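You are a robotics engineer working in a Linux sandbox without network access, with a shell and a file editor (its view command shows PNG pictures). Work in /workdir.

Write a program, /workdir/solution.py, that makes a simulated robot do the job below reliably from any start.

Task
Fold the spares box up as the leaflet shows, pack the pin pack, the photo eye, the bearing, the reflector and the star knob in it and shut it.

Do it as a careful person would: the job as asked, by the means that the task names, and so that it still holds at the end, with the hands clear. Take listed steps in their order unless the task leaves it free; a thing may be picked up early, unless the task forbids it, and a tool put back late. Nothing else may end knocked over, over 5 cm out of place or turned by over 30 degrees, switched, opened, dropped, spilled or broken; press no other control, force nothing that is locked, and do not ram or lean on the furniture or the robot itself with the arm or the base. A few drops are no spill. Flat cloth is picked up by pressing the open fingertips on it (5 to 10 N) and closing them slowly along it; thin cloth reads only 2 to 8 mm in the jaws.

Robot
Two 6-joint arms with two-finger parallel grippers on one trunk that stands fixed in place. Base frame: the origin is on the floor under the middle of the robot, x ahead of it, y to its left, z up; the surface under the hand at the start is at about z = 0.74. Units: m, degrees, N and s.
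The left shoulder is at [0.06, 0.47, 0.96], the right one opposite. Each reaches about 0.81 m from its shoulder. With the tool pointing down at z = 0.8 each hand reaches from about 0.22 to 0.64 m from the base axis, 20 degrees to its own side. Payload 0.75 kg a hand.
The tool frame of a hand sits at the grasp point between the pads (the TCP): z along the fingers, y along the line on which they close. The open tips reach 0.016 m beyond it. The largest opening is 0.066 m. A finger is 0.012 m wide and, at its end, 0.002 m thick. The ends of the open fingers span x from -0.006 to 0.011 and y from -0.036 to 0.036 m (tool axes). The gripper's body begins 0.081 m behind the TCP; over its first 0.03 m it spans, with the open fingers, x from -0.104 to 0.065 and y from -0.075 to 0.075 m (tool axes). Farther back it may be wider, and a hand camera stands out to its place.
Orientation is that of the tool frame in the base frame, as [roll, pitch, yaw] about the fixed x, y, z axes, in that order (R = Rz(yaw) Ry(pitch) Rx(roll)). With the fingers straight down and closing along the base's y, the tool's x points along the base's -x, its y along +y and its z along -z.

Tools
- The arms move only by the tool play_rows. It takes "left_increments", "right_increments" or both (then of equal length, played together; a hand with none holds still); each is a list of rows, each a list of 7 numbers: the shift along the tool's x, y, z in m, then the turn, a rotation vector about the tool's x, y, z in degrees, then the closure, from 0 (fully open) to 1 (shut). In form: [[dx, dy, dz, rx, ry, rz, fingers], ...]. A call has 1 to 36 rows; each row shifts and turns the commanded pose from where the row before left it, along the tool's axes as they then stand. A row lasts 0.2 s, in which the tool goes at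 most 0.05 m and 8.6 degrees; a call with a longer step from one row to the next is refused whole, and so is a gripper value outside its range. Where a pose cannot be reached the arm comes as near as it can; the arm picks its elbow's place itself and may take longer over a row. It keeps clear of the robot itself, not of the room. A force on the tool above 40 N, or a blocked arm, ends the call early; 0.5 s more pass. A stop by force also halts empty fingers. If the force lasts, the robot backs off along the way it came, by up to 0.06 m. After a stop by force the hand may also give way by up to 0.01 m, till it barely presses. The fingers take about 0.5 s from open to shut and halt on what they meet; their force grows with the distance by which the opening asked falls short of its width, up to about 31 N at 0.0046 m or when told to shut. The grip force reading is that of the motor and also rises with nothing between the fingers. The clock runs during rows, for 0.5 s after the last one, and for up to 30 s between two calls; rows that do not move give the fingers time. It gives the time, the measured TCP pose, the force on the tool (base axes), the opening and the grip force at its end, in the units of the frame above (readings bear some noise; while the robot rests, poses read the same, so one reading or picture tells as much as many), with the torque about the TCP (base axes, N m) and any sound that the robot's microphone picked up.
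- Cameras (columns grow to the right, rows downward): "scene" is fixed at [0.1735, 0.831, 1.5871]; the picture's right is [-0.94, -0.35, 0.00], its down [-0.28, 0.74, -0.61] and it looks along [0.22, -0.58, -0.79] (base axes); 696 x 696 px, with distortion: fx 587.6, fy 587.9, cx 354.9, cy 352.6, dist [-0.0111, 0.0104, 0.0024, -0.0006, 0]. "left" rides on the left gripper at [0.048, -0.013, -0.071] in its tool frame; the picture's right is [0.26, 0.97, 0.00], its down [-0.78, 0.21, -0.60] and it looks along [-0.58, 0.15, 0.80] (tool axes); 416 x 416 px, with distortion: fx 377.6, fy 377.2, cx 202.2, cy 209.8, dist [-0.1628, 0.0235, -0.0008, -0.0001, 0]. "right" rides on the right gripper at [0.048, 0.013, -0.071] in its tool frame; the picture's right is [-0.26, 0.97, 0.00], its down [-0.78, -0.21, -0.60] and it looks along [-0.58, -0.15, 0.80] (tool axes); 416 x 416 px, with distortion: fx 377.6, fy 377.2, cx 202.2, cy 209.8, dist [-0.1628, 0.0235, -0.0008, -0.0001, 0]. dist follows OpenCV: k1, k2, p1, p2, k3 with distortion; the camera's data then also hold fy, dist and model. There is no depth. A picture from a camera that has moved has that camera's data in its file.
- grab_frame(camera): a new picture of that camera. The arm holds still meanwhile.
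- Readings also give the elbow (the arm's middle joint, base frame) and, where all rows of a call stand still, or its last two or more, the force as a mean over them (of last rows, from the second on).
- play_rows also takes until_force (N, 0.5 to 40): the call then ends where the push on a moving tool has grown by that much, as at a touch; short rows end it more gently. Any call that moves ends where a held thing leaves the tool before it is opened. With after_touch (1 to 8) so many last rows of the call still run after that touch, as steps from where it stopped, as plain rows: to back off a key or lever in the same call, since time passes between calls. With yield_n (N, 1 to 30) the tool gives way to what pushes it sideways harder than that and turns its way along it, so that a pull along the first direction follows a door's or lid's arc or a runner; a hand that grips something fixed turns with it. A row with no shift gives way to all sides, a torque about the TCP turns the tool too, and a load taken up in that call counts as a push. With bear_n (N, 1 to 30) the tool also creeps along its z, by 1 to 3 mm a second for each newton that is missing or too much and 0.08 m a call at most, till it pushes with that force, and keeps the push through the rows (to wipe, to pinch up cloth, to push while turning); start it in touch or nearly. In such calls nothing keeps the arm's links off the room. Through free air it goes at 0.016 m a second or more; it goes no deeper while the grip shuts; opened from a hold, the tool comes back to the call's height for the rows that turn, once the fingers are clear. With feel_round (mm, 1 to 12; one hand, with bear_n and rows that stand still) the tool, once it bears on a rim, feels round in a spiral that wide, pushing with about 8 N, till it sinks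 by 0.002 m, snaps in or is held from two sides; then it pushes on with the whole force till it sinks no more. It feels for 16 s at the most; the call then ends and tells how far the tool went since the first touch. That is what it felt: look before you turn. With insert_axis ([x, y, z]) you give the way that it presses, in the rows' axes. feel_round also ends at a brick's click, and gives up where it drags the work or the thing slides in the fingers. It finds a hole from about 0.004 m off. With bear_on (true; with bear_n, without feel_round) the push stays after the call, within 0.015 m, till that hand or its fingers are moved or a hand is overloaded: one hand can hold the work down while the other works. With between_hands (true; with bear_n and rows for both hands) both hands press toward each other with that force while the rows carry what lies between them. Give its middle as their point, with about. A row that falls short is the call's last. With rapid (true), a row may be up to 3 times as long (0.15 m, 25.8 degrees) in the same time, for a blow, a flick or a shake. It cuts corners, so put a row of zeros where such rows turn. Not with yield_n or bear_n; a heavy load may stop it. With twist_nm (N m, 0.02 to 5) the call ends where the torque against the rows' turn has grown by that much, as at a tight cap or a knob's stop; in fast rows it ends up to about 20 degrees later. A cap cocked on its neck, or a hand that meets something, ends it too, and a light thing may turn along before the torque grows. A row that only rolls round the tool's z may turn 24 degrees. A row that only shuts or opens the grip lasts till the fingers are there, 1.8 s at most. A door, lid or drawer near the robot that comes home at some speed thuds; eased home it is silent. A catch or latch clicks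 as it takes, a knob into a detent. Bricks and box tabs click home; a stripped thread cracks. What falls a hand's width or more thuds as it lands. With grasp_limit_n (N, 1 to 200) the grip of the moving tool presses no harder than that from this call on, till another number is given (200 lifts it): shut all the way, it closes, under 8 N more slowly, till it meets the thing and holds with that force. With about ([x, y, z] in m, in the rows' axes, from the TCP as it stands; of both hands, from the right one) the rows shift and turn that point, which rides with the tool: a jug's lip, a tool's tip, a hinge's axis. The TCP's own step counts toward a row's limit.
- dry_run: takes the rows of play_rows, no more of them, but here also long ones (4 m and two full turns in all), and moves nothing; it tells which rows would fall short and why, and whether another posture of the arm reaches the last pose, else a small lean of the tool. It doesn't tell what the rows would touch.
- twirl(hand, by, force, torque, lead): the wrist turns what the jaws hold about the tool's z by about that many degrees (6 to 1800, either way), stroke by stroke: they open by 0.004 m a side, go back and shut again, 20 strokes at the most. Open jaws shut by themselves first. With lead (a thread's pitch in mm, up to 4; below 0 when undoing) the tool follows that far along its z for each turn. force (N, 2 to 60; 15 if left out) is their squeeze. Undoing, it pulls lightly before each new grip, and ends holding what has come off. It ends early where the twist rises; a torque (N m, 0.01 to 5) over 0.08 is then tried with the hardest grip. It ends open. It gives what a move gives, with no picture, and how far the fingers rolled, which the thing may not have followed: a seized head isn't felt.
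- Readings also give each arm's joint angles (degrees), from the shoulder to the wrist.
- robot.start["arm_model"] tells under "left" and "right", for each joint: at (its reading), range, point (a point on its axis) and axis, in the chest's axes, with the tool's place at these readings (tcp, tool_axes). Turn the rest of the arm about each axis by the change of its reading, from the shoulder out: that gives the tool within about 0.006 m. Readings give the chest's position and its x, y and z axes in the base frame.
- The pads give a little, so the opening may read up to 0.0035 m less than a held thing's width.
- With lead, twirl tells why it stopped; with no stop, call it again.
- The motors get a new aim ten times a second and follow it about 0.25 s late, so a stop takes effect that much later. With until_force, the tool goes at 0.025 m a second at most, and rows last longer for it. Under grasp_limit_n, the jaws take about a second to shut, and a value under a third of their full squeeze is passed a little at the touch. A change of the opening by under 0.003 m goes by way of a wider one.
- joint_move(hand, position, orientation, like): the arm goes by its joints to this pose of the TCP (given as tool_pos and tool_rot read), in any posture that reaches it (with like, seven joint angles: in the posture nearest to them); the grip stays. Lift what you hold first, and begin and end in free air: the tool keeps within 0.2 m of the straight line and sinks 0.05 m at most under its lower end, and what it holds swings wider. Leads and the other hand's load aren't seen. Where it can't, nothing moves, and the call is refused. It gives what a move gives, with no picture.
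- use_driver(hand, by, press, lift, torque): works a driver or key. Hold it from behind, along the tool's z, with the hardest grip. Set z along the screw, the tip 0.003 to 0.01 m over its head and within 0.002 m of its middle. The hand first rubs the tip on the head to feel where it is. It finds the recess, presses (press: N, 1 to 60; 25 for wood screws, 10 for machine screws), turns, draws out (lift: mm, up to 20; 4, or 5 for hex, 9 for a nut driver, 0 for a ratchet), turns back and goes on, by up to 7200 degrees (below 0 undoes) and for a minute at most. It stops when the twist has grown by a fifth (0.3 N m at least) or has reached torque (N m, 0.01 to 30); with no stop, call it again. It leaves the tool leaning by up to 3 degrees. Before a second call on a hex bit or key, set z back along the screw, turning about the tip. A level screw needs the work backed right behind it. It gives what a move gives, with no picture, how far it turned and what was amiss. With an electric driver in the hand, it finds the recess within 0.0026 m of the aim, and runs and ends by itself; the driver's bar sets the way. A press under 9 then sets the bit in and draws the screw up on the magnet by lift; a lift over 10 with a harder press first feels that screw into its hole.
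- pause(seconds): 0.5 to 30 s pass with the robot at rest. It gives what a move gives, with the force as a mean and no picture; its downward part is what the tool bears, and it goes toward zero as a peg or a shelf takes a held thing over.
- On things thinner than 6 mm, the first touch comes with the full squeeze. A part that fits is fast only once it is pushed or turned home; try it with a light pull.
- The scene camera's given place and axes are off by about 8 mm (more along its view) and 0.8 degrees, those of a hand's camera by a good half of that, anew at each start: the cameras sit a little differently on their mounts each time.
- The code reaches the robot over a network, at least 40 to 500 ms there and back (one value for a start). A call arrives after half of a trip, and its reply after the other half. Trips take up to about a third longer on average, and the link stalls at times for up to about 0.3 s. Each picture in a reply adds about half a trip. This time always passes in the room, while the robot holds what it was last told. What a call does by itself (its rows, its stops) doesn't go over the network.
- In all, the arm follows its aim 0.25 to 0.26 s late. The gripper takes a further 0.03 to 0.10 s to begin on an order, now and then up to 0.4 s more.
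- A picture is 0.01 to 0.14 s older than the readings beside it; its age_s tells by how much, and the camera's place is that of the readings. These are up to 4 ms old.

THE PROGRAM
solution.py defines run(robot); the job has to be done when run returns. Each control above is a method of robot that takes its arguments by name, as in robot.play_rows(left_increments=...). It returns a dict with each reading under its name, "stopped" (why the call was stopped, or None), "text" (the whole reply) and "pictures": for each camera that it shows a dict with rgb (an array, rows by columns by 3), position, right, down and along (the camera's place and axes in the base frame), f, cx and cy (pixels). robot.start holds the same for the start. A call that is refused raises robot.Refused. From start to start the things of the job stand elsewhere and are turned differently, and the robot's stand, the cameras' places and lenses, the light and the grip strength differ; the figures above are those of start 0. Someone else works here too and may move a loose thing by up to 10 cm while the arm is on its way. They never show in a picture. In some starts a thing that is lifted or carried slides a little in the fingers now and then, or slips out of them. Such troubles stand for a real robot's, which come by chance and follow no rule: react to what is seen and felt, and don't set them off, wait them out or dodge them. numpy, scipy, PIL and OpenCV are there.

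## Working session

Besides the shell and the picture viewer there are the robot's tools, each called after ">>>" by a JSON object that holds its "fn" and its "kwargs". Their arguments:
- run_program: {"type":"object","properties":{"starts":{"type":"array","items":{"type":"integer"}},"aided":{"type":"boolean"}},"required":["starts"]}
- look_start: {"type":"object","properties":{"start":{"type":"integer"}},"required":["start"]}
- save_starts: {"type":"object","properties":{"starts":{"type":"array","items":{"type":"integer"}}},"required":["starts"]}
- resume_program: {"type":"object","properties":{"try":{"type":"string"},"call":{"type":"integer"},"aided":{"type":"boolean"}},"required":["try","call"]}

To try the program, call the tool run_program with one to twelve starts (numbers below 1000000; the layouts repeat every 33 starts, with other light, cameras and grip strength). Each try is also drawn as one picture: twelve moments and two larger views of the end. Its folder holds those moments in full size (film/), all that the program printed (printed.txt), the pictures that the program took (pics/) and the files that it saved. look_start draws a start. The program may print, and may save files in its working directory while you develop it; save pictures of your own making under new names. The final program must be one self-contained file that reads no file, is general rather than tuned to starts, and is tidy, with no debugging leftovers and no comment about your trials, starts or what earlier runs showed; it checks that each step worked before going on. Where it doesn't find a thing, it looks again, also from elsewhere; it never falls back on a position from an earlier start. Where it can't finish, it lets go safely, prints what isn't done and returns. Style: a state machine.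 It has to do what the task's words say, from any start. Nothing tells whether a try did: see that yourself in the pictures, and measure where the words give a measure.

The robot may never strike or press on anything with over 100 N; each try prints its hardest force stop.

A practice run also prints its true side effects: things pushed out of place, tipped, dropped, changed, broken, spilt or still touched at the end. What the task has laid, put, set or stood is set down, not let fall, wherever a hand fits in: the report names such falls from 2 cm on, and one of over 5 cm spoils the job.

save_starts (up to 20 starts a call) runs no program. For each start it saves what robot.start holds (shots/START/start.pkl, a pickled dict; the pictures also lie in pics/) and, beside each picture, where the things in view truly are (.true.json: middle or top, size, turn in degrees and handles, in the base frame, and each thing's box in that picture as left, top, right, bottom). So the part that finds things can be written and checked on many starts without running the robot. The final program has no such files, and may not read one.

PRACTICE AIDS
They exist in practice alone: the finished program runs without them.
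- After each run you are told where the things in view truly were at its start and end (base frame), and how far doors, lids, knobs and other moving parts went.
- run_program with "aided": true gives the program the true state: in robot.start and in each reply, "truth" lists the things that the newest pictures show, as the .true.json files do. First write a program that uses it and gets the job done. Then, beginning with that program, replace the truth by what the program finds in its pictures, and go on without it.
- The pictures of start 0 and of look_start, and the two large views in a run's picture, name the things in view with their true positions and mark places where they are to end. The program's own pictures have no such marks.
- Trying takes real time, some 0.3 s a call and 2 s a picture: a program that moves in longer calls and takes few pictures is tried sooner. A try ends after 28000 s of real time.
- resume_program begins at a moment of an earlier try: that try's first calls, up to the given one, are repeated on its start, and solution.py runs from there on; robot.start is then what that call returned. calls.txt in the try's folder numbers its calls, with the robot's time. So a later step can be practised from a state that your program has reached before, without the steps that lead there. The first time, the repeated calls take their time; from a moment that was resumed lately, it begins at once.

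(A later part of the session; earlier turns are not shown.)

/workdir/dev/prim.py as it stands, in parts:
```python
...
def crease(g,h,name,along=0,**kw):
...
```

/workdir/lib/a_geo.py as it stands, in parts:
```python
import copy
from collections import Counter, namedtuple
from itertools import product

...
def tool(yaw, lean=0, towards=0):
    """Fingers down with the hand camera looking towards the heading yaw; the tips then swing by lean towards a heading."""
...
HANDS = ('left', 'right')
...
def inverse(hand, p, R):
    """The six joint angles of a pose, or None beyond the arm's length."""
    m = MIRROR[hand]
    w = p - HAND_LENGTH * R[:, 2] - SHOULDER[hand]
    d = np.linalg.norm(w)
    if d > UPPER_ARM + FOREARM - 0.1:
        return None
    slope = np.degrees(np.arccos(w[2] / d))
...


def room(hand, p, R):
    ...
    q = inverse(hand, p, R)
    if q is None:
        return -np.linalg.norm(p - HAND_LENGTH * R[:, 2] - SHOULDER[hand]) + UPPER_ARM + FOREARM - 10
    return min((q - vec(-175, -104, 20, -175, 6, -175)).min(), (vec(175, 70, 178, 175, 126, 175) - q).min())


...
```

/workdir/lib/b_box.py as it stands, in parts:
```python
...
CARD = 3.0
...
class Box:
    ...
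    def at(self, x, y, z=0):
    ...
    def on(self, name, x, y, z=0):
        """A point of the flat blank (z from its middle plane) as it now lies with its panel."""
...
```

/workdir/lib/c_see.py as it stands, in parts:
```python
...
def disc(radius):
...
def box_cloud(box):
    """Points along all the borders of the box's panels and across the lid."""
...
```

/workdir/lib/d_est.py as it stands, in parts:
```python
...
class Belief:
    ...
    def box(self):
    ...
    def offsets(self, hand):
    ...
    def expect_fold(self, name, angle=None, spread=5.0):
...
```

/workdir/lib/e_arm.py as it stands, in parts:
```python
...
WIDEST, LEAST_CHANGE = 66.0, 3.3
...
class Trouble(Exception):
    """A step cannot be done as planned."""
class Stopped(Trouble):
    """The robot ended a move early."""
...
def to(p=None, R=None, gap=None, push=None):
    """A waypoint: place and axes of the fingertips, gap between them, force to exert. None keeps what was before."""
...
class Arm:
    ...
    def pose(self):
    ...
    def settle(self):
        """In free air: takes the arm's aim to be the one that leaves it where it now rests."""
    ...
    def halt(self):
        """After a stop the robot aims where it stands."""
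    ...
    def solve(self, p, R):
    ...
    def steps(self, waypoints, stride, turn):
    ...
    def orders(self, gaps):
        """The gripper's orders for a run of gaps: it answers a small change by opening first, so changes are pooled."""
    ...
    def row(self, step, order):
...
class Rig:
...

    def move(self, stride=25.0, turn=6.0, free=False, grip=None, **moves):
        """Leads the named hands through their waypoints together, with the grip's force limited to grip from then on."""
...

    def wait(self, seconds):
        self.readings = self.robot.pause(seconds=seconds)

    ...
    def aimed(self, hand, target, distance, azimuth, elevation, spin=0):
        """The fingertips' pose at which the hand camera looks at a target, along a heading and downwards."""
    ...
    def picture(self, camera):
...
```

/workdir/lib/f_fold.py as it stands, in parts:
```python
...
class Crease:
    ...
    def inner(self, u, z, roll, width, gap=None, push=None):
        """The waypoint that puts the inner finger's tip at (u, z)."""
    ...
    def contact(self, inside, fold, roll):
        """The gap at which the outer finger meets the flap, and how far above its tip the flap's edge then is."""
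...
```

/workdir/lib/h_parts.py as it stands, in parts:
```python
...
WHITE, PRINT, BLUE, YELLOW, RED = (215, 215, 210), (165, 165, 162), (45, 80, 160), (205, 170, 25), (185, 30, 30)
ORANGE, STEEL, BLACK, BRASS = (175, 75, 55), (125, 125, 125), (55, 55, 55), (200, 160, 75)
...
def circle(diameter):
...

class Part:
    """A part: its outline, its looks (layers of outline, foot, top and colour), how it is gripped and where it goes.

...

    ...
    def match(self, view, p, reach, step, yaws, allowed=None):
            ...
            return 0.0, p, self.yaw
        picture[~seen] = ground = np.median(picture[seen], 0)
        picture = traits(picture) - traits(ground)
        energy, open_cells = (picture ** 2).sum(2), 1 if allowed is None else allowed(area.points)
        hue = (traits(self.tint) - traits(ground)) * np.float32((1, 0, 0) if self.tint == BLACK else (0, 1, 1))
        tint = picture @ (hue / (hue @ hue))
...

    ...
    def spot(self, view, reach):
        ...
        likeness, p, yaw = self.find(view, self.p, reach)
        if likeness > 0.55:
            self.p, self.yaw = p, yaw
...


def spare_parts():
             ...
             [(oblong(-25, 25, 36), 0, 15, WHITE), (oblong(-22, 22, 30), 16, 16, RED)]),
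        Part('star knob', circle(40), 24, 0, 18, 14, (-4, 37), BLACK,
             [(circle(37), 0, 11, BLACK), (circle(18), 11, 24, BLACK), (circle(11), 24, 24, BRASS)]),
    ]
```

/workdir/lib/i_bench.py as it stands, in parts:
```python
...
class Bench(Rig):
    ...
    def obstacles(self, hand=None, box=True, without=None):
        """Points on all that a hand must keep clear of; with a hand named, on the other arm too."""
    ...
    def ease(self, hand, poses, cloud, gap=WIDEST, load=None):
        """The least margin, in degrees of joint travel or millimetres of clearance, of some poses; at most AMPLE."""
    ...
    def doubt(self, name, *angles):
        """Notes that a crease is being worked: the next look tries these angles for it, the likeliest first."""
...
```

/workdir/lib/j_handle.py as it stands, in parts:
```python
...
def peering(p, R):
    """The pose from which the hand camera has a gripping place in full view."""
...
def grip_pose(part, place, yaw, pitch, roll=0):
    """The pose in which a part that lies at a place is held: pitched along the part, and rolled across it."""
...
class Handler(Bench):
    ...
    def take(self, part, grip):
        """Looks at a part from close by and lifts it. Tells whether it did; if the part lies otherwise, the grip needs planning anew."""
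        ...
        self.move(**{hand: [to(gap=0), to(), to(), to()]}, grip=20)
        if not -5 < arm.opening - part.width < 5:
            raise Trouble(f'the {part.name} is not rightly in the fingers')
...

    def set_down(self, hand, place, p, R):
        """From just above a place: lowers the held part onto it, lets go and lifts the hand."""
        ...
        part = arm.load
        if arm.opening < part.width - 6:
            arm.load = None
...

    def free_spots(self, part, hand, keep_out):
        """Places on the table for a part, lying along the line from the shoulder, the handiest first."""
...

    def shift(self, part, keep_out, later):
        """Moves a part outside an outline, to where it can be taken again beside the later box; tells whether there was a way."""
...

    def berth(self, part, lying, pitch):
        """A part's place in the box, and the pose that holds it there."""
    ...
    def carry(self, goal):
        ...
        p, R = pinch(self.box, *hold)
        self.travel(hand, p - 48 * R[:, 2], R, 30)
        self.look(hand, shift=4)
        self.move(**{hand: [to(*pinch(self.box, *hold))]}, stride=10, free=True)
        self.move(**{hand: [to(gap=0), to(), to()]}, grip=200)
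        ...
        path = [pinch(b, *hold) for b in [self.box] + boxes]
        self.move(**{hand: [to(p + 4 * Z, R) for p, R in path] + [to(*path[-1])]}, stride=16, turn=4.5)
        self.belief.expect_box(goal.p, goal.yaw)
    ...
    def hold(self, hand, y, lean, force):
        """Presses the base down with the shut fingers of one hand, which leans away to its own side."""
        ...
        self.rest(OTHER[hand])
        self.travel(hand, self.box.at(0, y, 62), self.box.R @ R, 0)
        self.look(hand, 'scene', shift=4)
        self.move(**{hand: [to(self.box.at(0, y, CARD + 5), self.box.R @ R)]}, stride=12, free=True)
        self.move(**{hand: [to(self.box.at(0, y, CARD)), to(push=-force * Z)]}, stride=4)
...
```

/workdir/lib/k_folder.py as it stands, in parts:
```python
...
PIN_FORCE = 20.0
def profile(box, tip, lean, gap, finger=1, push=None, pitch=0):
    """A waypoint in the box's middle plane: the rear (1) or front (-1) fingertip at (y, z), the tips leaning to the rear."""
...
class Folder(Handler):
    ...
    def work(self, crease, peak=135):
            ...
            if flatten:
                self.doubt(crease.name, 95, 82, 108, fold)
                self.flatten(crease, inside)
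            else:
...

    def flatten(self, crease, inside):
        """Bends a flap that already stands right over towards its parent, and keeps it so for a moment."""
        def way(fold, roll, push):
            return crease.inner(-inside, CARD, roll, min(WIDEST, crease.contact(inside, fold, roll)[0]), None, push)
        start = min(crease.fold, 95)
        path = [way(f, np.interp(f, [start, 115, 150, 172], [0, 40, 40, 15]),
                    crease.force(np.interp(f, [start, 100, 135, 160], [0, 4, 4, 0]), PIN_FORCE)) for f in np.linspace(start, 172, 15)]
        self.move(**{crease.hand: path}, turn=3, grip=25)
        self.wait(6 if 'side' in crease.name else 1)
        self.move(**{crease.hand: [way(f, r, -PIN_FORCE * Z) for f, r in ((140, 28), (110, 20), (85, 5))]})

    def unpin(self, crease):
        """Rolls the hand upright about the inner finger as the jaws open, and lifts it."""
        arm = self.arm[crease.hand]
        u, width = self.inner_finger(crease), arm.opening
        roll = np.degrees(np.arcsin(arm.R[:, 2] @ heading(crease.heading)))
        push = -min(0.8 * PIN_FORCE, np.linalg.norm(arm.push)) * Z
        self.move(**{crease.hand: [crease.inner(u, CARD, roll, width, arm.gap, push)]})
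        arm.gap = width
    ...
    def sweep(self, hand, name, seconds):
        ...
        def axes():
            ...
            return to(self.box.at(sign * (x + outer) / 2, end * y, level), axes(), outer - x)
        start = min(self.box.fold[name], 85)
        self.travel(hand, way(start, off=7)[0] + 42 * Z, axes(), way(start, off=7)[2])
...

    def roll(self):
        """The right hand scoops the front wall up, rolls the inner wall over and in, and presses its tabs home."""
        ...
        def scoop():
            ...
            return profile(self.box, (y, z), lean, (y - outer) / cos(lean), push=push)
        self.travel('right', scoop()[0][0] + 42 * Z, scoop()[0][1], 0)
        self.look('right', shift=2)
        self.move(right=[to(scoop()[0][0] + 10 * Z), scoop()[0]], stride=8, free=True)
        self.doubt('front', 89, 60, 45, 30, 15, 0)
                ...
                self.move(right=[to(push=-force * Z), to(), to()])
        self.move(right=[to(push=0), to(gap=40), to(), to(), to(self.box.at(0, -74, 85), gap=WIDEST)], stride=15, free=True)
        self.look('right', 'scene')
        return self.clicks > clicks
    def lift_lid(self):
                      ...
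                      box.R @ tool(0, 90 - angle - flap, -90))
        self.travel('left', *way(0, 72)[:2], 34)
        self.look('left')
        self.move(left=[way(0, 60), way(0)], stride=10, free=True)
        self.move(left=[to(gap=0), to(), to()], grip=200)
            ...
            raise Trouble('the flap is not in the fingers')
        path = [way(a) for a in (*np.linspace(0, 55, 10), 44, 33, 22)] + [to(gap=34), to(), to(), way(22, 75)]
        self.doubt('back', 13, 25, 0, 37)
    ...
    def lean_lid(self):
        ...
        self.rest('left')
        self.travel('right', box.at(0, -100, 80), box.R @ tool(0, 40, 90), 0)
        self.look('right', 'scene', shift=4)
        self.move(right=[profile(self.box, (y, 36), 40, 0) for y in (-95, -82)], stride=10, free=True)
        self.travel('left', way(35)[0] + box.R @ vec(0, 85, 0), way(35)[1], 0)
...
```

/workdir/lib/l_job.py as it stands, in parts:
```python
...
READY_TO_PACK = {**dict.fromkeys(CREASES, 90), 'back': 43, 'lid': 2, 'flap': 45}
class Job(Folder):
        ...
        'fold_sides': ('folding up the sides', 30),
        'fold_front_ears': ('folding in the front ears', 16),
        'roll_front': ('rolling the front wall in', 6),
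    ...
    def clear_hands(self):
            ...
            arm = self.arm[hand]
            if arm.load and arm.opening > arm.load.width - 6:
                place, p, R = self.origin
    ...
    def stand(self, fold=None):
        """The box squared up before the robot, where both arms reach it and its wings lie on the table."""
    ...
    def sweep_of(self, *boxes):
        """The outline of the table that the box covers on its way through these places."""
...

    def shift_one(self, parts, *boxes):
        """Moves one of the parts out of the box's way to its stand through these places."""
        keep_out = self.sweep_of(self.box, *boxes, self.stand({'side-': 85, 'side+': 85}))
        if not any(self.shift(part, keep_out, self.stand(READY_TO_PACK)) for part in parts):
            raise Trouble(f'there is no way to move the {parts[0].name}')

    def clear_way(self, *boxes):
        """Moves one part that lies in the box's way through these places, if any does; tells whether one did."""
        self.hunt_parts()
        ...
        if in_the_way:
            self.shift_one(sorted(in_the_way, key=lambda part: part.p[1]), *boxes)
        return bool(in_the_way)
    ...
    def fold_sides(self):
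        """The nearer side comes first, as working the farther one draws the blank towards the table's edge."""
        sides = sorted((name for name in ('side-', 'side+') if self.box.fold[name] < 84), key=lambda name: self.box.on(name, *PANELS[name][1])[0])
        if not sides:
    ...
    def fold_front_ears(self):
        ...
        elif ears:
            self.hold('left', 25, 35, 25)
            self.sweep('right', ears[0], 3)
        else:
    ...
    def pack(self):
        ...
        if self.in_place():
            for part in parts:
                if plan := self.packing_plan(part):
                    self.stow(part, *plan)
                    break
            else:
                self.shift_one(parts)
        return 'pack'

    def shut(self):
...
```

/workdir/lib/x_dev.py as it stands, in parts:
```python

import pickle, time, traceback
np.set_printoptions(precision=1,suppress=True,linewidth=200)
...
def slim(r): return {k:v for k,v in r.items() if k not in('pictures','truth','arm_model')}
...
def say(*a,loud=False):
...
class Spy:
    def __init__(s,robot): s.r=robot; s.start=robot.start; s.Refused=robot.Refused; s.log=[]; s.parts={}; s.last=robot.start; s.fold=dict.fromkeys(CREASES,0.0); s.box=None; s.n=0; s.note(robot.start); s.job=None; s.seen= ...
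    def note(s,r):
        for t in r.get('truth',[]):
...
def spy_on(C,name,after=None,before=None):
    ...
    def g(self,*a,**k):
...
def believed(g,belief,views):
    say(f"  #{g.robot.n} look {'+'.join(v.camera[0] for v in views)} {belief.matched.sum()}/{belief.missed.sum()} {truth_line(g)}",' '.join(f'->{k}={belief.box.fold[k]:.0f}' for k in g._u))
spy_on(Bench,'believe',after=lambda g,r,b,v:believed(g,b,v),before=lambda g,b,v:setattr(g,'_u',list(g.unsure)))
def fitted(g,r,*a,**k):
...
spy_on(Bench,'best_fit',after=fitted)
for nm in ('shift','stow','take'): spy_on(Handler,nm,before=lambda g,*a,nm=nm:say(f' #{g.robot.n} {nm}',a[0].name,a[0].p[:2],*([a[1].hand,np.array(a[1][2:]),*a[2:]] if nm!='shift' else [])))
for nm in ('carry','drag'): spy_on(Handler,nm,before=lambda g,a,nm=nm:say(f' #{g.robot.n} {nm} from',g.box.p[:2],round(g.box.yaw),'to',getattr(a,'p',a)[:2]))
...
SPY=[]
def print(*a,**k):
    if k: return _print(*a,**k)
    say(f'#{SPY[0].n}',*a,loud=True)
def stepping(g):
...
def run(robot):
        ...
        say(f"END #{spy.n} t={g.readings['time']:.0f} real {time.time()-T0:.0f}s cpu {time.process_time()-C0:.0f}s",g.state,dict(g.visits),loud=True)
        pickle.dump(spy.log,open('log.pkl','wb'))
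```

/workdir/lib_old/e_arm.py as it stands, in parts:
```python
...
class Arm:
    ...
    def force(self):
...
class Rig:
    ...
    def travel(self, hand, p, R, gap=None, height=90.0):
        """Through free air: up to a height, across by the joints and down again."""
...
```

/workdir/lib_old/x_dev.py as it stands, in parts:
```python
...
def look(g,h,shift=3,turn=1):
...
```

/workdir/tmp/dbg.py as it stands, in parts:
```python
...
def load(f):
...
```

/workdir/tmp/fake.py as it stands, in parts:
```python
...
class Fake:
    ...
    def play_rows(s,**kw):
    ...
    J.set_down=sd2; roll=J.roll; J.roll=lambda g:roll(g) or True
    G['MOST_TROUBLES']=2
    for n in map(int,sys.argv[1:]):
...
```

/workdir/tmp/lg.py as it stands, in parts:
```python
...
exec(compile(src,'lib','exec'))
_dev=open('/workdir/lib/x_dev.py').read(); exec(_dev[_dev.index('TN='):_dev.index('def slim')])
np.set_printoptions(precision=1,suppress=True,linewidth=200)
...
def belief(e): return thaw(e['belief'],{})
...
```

```bash
cd /workdir && python - <<'E'
s=open('lib/h_parts.py').read()
s=s.replace("""        picture[~seen] = ground = np.median(picture[seen], 0)
""","""        picture[~seen] = ground = np.median(picture[seen], 0)
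        if self.tint == YELLOW:
            dull_glare(picture, int(14 / step))
""")
s=s.replace('''class Part:''','''def dull_glare(picture, radius):
    """Paints over the white glare on glossy yellow."""
    red, green, blue = cv2.split(picture)
    yellow = (green > 1.9 * blue + 20) & (red > green)
    if yellow.sum() > radius ** 2:
        glare = (np.minimum(red, green) > 205) & (cv2.dilate(yellow.astype(np.uint8), disc(radius)) > 0)
        picture[glare] = np.percentile(picture[yellow], 70, 0)


class Part:''')
s=s.replace("""24, 0, 18, 14, (-4, 37), BLACK,
             [(circle(37), 0, 11, BLACK), (circle(18), 11, 24, BLACK),""","""24, 0, 36, 5, (-4, 37), BLACK,
             [(circle(37), 0, 12, BLACK), (circle(18), 12, 24, BLACK),""")
open('lib/h_parts.py','w').write(s)
E
python tmp/t_spot.py 061_start28,061_start21 | grep photo; cat tmp/t_parts.py | head -30
```

```text
photo eye 28#203:0.68[2,-7,1] 28#229:0.66[2,-7,-1] 28#235:0.67[2,-7,-1] 28#241:0.66[2,-7,-1] 28#247:0.66[3,-7,-1] 28#253:0.68[2,-7,-1] 28#259:0.65[2,-6,-1] 28#265:0.66[2,-6,-1] 28#271:0.66[3,-7,-1] 28#277:0.67[2,-7,-1] 28#283:0.66[4,-6,-1] 28#289:0.67[3,-6,-1] 28#295:0.65[3,-7,-1] 28#301:0.66[3,-6,-1] 21#201:0.82[2,-4,-1]
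exec(open('/workdir/tmp/ld.py').read())
import json
for n in range(0,40):
    s=pickle.load(open(f'/workdir/shots/{n}/start.pkl','rb')); B=Belief(s); v=B.adopt(View('scene',s['pictures']['scene']))
    TT={t['name']:t for t in json.load(open(f'/workdir/shots/{n}/pics/000_scene.true.json'))['things']}; T=TT['spares box']
    f=search_box(v,Box(vec(400,280,0),np.eye(3))); c=B.copy(); c.expect_box(f[0][1],f[0][2],10,3); c.fit([v]); d=c.box.p-from_metres(T['centre'])
    tb=Table(v); t0=time.process_time(); out=''
    for part in spare_parts():
        sc,p,yaw=part.find(v,vec(440,0,0),400,lambda P:(tb.margin(P)>0)&(P[...,0]<680)&(P[...,1]<300))
        t=TT.get(part.name)
        if t is None: out+=f' | {sc:.2f} ---'; continue
        e=np.linalg.norm((p-d-from_metres(t['centre']))[:2])
        out+=f" | {sc:.2f} {e:3.0f} {wrap(yaw-t['yaw'],180) if part.period else 0:3.0f}{' ' if 'box' in t else 'h'}{'*' if e>25 else ' '}"
    print(f'{n:2}',out,f'{time.process_time()-t0:.1f}')
```

```bash
cd /workdir && python - <<'E'
s=open('lib/a_geo.py').read().replace("import copy\n","import copy\nimport re\n"); open('lib/a_geo.py','w').write(s)
s=open('lib/h_parts.py').read().replace("likeness > 0.55","likeness > 0.5"); open('lib/h_parts.py','w').write(s)
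s=open('lib/e_arm.py').read()
a=s.index("    def move("); b=s.index("    def wait(")
s=s[:a]+'''    def move(self, stride=25.0, turn=6.0, free=False, grip=None, holding=False, **moves):
        """Leads the named hands through their waypoints together, with the grip's force limited to grip from then on.

        Card that slips from the fingers stops the robot; the move then goes on, unless a hand is meant to hold something.
        """
        options = {} if grip is None else {'grasp_limit_n': grip}
        paths = {hand: self.arm[hand].steps(waypoints, stride, turn) for hand, waypoints in moves.items()}
        length, done, slips = max(map(len, paths.values())), 0, 0
        for hand, path in paths.items():
            path += [path[-1]] * (length - len(path))
            for step in path:
                self.arm[hand].solve(*step[:2])
            paths[hand] = list(zip(path, self.arm[hand].orders([step[2] for step in path])))
            holding |= self.arm[hand].load is not None
        while done < length:
            rows = {hand + '_increments': [self.arm[hand].row(*step) for step in path[done:done + 36]] for hand, path in paths.items()}
            self.readings = self.robot.play_rows(**rows, **options)
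            self.clicks += self.readings['text'].count('click')
            reason = self.readings['stopped'] or ('a pose was out of reach' if 'out of reach' in self.readings['text'] else '')
            if not reason:
                done += 36
                continue
            for hand in HANDS:
                if hand in paths or hand + ' hand' in reason:
                    self.arm[hand].halt()
            slipped = re.search(r'row (\\d+).*left the tool', reason)
            if holding or not slipped or slips > 2:
                raise Stopped(reason)
            done, slips = done + int(slipped[1]) - 1, slips + 1
        if free:
            for hand in paths:
                self.arm[hand].settle()

'''+s[b:]
open('lib/e_arm.py','w').write(s)

s=open('lib/j_handle.py').read()
s=s.replace("[to(*path[-1])]}, stride=16, turn=4.5)","[to(*path[-1])]}, stride=16, turn=4.5, holding=True)")
s=s.replace("""        self.travel(hand, p - 48 * R[:, 2], R, 30)
        self.look(hand, shift=4)
        self.move(**{hand: [to(*pinch(self.box, *hold))]}, stride=10, free=True)""","""        self.travel(hand, p - 55 * R[:, 2], R, WIDEST)
        self.look(hand, shift=4)
        p, R = pinch(self.box, *hold)
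        self.move(**{hand: [to(p - 35 * R[:, 2], R, 30), to(p)]}, stride=10, free=True)""")
s=s.replace("""        self.travel(hand, self.box.at(0, y, 62), self.box.R @ R, 0)
        self.look(hand, 'scene', shift=4)
        self.move(**{hand: [to(self.box.at(0, y, CARD + 5), self.box.R @ R)]}, stride=12, free=True)""","""        self.travel(hand, self.box.at(0, y, 75), self.box.R @ R, WIDEST)
        self.look(hand, 'scene', shift=4)
        self.move(**{hand: [to(gap=0), to(), to(self.box.at(0, y, CARD + 5), self.box.R @ R)]}, stride=14, free=True, grip=200)""")
s=s.replace("""        if not -5 < arm.opening - part.width < 5:""","""        if not -7 < arm.opening - part.width < 5:""")
s=s.replace("if arm.opening < part.width - 6:","if arm.opening < part.width - 10:")
open('lib/j_handle.py','w').write(s)

s=open('lib/k_folder.py').read()
s=s.replace("""                self.doubt(crease.name, 95, 82, 108, fold)
                self.flatten(crease, inside)""","""                self.flatten(crease, inside)""")
a=s.index("    def flatten("); b=s.index("    def unpin(")
s=s[:a]+'''    def flatten(self, crease, inside):
        """Bends a flap that already stands right over towards its parent, and keeps it so for a moment.

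        A side cannot go as far as a wing, as its ears then meet the walls and splay.
        """
        def way(fold, roll, push):
            return crease.inner(-inside, CARD, roll, min(WIDEST, crease.contact(inside, fold, roll)[0]), None, push)
        start, side = min(crease.fold, 95), 'side' in crease.name
        self.doubt(crease.name, *((87, 97, 76) if side else (98, 85, 110)), crease.fold)
        for ear in ('front ear', 'back ear') * side:
            self.doubt(ear + crease.name[-1], -14, -32, 0)
        path = [way(f, np.interp(f, [start, 115, 150, 172], [0, 40, 40, 15]), crease.force(np.interp(f, [start, 100, 135, 160], [0, 4, 4, 0]), PIN_FORCE))
                for f in np.linspace(start, 161 if side else 172, 15)]
        self.move(**{crease.hand: path}, turn=3, grip=25)
        self.wait(6 if side else 1)
        self.move(**{crease.hand: [way(f, r, -PIN_FORCE * Z) for f, r in ((140, 28), (110, 20), (85, 5))]})

'''+s[b:]
a=s.index("        start = min(self.box.fold[name], 85)"); b=s.index("    def roll(")
s=s[:a]+'''        self.travel(hand, way(min(self.box.fold[name], 85))[0] + 55 * Z, axes(), WIDEST)
        self.look(hand, shift=2)
        start = min(self.box.fold[name], 85)
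        p, R, gap, _ = way(start, off=7 if start > 20 else 13)
        self.move(**{hand: [to(p + 45 * Z, R, gap), to(), to(), to(p)]}, stride=10, free=True, grip=200)
        if self.arm[hand].pose[0][2] > level + 6:
            self.doubt(name, start, start - 20, start + 20)
            raise Trouble(f'the fingers came down on the {name[:-1]}')
        self.doubt(name, 97, 82, 112, 60, start)
        pinch = self.box.at(sign * 85.5, end * (78 - radius), level)
        self.move(**{hand: [way(f, np.interp(f, [110, 150], [95, 91])) for f in np.linspace(start, 150, 16)]
                     + [to(pinch, gap=0), to(), to()]}, stride=8)
        self.wait(seconds)
        overlook = self.aimed(hand, self.box.at(sign * 50, end * 85, 25), 190, self.box.yaw - 90 * end, 55)
        self.move(**{hand: [to(gap=22), to(), to(), to(pinch + 48 * Z), to(*overlook, WIDEST)]}, stride=15, free=True)
        self.look(hand, 'scene')

'''+s[b:]
s=s.replace("""        self.travel('right', scoop()[0][0] + 42 * Z, scoop()[0][1], 0)
        self.look('right', shift=2)
        self.move(right=[to(scoop()[0][0] + 10 * Z), scoop()[0]], stride=8, free=True)""","""        self.travel('right', scoop()[0][0] + 60 * Z, scoop()[0][1], WIDEST)
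        self.look('right', shift=2)
        self.move(right=[to(gap=0), to(), to(scoop()[0][0] + 10 * Z), scoop()[0]], stride=10, free=True, grip=200)""")
s=s.replace("""        self.move(right=[to(push=0), to(gap=40), to(), to(), to(self.box.at(0, -74, 85), gap=WIDEST)], stride=15, free=True)
        self.look('right', 'scene')""","""        overlook = self.aimed('right', self.box.at(0, -85, 35), 200, self.box.yaw + 30, 55)
        self.move(right=[to(push=0), to(gap=40), to(), to(), to(self.box.at(0, -74, 85), gap=WIDEST), to(*overlook)], stride=15, free=True)
        self.look('right', 'scene')""")
s=s.replace("""        path = [way(a) for a in (*np.linspace(0, 55, 10), 44, 33, 22)] + [to(gap=34), to(), to(), way(22, 75)]""","""        path = [way(a) for a in (*np.linspace(0, 55, 10), 44, 33, 22)] + [to(gap=34), to(), to(), way(22, 75), to(gap=WIDEST)]""")
s=s.replace("""        self.travel('left', *way(0, 72)[:2], 34)
        self.look('left')
        self.move(left=[way(0, 60), way(0)], stride=10, free=True)""","""        self.travel('left', *way(0, 72)[:2], 44)
        self.look('left')
        self.move(left=[to(*way(0, 60)[:2], 34), way(0)], stride=10, free=True)""")
s=s.replace("""        self.travel('right', box.at(0, -100, 80), box.R @ tool(0, 40, 90), 0)
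        self.look('right', 'scene', shift=4)
        self.move(right=[profile(self.box, (y, 36), 40, 0) for y in (-95, -82)], stride=10, free=True)""","""        self.travel('right', box.at(0, -105, 90), box.R @ tool(0, 40, 90), WIDEST)
        self.look('right', 'scene', shift=4)
        self.move(right=[to(gap=0), to()] + [profile(self.box, (y, 36), 40, 0) for y in (-95, -82)], stride=10, free=True, grip=200)""")
open('lib/k_folder.py','w').write(s)

s=open('lib/l_job.py').read()
s=s.replace("if self.box.fold[name] < 84), key","if self.box.fold[name] < 80), key")
s=s.replace("""            self.hold('left', 25, 35, 25)
            self.sweep""","""            self.hold('left', 25, 35, 21)
            self.sweep""").replace("self.hold('left', 25, 35, 25)","self.hold('left', 25, 35, 21)")
s=s.replace("front ears', 16)","front ears', 24)").replace("arm.load.width - 6","arm.load.width - 10")
open('lib/l_job.py','w').write(s)

s=open('lib/x_dev.py').read()
s=s.replace("""                s.last=r
""","""                s.last=r; fr=sys._getframe(1); names=[]
                while fr and len(names)<4: names.append(fr.f_code.co_name); fr=fr.f_back
                s.calls.append(dict(n=s.n,who=names,kw=kw,r=slim(r),cmd={h:(a.p,a.R,a.gap,a.push) for h,a in s.job.arm.items()},off={h:s.job.belief.offsets(h) for h in HANDS},box=(s.job.box.p,s.job.box.R)))
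""").replace("s.job=None; s.seen={}","s.job=None; s.seen={}; s.calls=[]").replace("import pickle, time, traceback","import pickle, sys, time, traceback\nASSIST=True")
s=s.replace("pickle.dump(spy.log,open('log.pkl','wb'))","pickle.dump(spy.log,open('log.pkl','wb')); pickle.dump(spy.calls,open('calls.pkl','wb'))")
s=s.replace("spy_on(Bench,'believe',after","""def assist(g):
    s=g.robot
    for k,a in s.fold.items():
        if ASSIST and s.seen.get(k,-9)>s.n-2 and abs(a-g.box.fold[k])>15: say(f'  ASSIST {k} {g.box.fold[k]:.0f}->{a:.0f}'); g.belief.expect_fold(k,a,2)
spy_on(Bench,'believe',after""").replace("after=lambda g,r,b,v:believed(g,b,v)","after=lambda g,r,b,v:(believed(g,b,v),assist(g))")
s=s.replace("""    say(f'#{SPY[0].n}',*a,loud=True)""","""    say(f'#{SPY[0].n}',*[str(x).replace('Trouble while ','').split('; the comm')[0][:110] for x in a],loud=True)""")
open('lib/x_dev.py','w').write(s)
s=open('tmp/fake.py').read().replace("G['MOST_TROUBLES']=2","G['MOST_TROUBLES']=2; G['ASSIST']=False"); open('tmp/fake.py','w').write(s)
E
./mk && tmp/fall 27 7 0 1 23 14; python tmp/plan.py 27 1; grep -v look /tmp/f/log27.txt | tail -22 | head -14
```

```text
0 rows 3062 pics 126 shifts 4 carry 1 drag 0 END #598 t=612 
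1 rows 3064 pics 127 shifts 5 carry 1 drag 0 END #607 t=613 
7 rows 2965 pics 127 shifts 5 carry 1 drag 0 END #605 t=593 
14 rows 3010 pics 126 shifts 4 carry 1 drag 0 END #595 t=602 
23 rows 2750 pics 126 shifts 2 carry 1 drag 1 END #575 t=550 
27 rows 949 pics 35 shifts 3 carry 0 drag 0 folding in the front ears: there is no way to move the pin pack | END #192 t=190 
 #155 shift reflector [296. -79.]
 #155 take reflector [296. -79.] right [67.  5.  0.]
   down [ 518. -182.    0.]
 #167 shift photo eye [347.  66.]
 #167 take photo eye [347.  66.] right [353.  15.  12.]
   down [574. -84.   0.]
 #178 shift pin pack [491.  71.]
 #178 shift bearing [273. 136.]
 #178 take bearing [273. 136.] right [100.6  33.    0. ]
   down [ 602. -196.    0.]
 #189 shift pin pack [491.  71.]
#189 folding in the front ears: there is no way to move the pin pack
#189 t=184 [9s cpu 9] recover
#192 t=190 [9s cpu 9] fold_front_ears
```

View /workdir/tmp/plan.png

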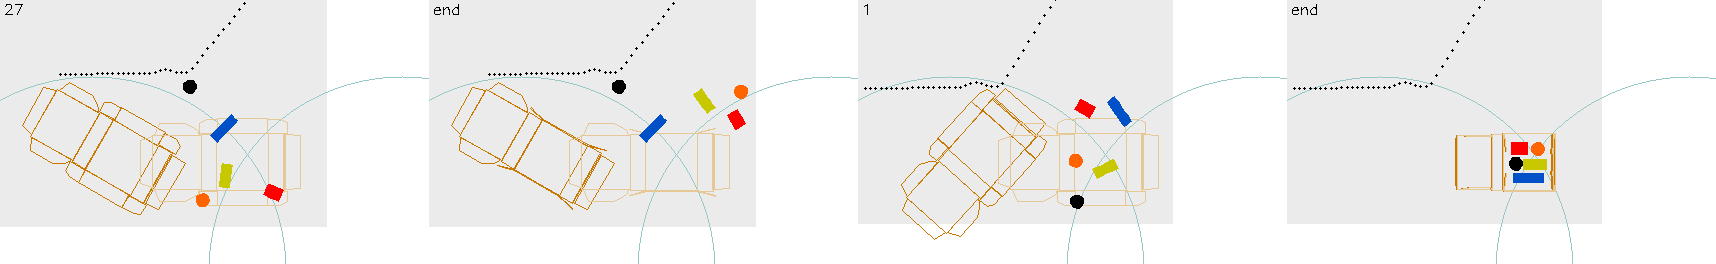

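```bash
cd /workdir && python - <<'E'
s=open('lib/j_handle.py').read()
a=s.index("    def shift("); b=s.index("    def berth(")
s=s[:a]+'''    def shift(self, part, keep_out, later, giver, taker):
        """The giver moves a part outside an outline, to where the taker can get it beside the later box; tells whether there was a way."""
        cloud, walls = self.obstacles(without=part), box_cloud(later)
        grips = sorted({grip.pitch: grip for grip in reversed(self.grips(part)) if grip.hand == giver}.values(), reverse=True)
        for spot, outwards in self.free_spots(part, taker, keep_out) if grips else ():
            again = (grip_pose(part, spot, outwards, pitch) for pitch in (15, 24, 33))
            if all(self.ease(taker, [pose, peering(*pose)], np.r_[cloud, walls], part.width + 24) < 6 for pose in again):
                continue
            for change, grip, lying in product((0, -12, 12), grips, (outwards, outwards + 180)):
                p, R = grip_pose(part, spot, lying, grip.pitch + change)
                if grip.merit > grips[0].merit - 6 and self.ease(giver, [(p, R), (p + 40 * Z, R)], cloud, part.width + 12) > 6:
                    if self.take(part, grip):
                        self.travel(giver, p + 25 * Z, R, height=part.level + 36)
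                        self.set_down(giver, spot, p, R)
                    return True
        return False

'''+s[b:]
open('lib/j_handle.py','w').write(s)
s=open('lib/l_job.py').read()
a=s.index("    def shift_one("); b=s.index("    def clear_way(")
s=s[:a]+'''    def shift_one(self, parts, *boxes):
        """Moves one of the parts out of the box's way to its stand through these places, if need be from hand to hand."""
        way, later = self.sweep_of(self.box, *boxes, self.stand({'side-': 85, 'side+': 85})), self.stand(READY_TO_PACK)
        options = [(way, later, 'right', 'right'), (way, later, 'left', 'left'), (self.sweep_of(self.box), self.box, 'left', 'right')]
        if not any(self.shift(part, *option) for option in options for part in parts):
            raise Trouble(f'there is no way to move the {parts[0].name}')

'''+s[b:]
open('lib/l_job.py','w').write(s)
s=open('lib/x_dev.py').read().replace("for nm in ('shift','stow','take')","for nm in ('stow','take')"); open('lib/x_dev.py','w').write(s)
E
./mk && tmp/fall | grep -v "carry [12] drag 0 END" ; tmp/fall 27 1
```

```text
23 rows 2728 pics 126 shifts 2 carry 1 drag 1 END #575 t=546 
27 rows 1895 pics 56 shifts 24 carry 0 drag 0 END #424 t=379 
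1 rows 3073 pics 127 shifts 5 carry 1 drag 0 END #607 t=615 
27 rows 1895 pics 56 shifts 24 carry 0 drag 0 END #424 t=379 
```

```bash
cd /workdir && grep -v look /tmp/f/log27.txt | sed -n '12,26p'
```

```text
 #144 work side+ 72 along0 pitch20 at [402. 381.] -30
#155 t=142 [3s cpu 3] fold_front_ears
 #155 take reflector [296. -79.] right [67.  5.  0.]
   down [ 518. -182.    0.]
 #167 take photo eye [347.  66.] right [353.  24.   0.]
   down [574. -84.   0.]
 #178 take bearing [273. 136.] right [100.6  33.    0. ]
   down [ 602. -196.    0.]
 #189 take pin pack [491.  71.] left [-44.  15.   0.]
   down [336. -84.   0.]
 #201 take pin pack [336. -84.] left [-125.6   33.     0. ]
   down [336. -84.   0.]
 #212 take pin pack [336. -84.] left [-125.6   33.     0. ]
   down [336. -84.   0.]
 #223 take pin pack [336. -84.] left [-125.6   33.     0. ]
```

```bash
cd /workdir && python - <<'E'
s=open('lib/l_job.py').read()
a=s.index("        options = [(way, later"); b=s.index("    def clear_way(")
s=s[:a]+'''        for part in parts:
            if self.shift(part, way, later, 'right', 'right') or self.shift(part, way, later, 'left', 'left'):
                return
            if all(grip.hand == 'left' for grip in self.grips(part)) and self.shift(part, self.sweep_of(self.box), self.box, 'left', 'right'):
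                return
        raise Trouble(f'there is no way to move the {parts[0].name}')

'''+s[b:]
s=s.replace("self.shift_one(sorted(in_the_way, key=lambda part: part.p[1]), *boxes)","self.shift_one(in_the_way, *boxes)")
open('lib/l_job.py','w').write(s)
E
./mk && tmp/fall | awk '{printf "%s:%s/%s/%s %s| ", $1,$7,$9,$11,($12=="END"?"":$0)}'
```

```text
a:2/d/d   a = slope - np.degrees(np.arccos((UPPER_ARM ** 2 + d * d - FOREARM ** 2) / (2 * UPPER_ARM * d)))| b:2/d/d   b = slope + np.degrees(np.arccos((FOREARM ** 2 + d * d - UPPER_ARM ** 2) / (2 * FOREARM * d)))| 0:4/1/0 | solution.py:109::arccos// solution.py:109: RuntimeWarning: invalid value encountered in arccos| solution.py:110::arccos// solution.py:110: RuntimeWarning: invalid value encountered in arccos| 1:5/1/0 | 2:4/2/0 | 3:3/1/0 | 4:3/1/0 | 5:4/1/0 | 6:2/2/0 | 7:5/1/0 | 8:4/1/0 | 9:3/1/0 | 10:4/1/0 | 11:3/2/0 | 12:3/2/0 | 13:4/1/0 | 14:4/1/0 | 15:4/2/0 | 16:4/1/0 | 17:5/1/0 | 18:4/1/0 | 19:5/1/0 | 20:3/1/0 | 21:3/1/0 | 22:4/1/0 | 23:2/1/1 | 24:4/1/0 | 25:5/2/0 | 26:3/2/0 | 27:6/1/0 | 28:3/1/0 | 29:4/1/0 | 30:5/2/0 | 31:4/1/0 | 32:5/1/0 | 
```

```bash
cd /workdir && sed -i 's/    if d > UPPER_ARM + FOREARM - 0.1:/    if not 10 < d < UPPER_ARM + FOREARM - 0.1:/; s/        return -np.linalg.norm(p - HAND_LENGTH \* R\[:, 2\] - SHOULDER\[hand\]) + UPPER_ARM + FOREARM - 10/        return -10 - abs(np.linalg.norm(p - HAND_LENGTH * R[:, 2] - SHOULDER[hand]) - UPPER_ARM - FOREARM)/' lib/a_geo.py && sed -i 's/or None beyond the arm.s length/or None where the arm is too short or too long/' lib/a_geo.py && ./mk && tmp/fall 0 21
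```

```text
0 rows 3078 pics 126 shifts 4 carry 1 drag 0 END #598 t=616 
21 rows 2791 pics 125 shifts 3 carry 1 drag 0 END #582 t=558 
```

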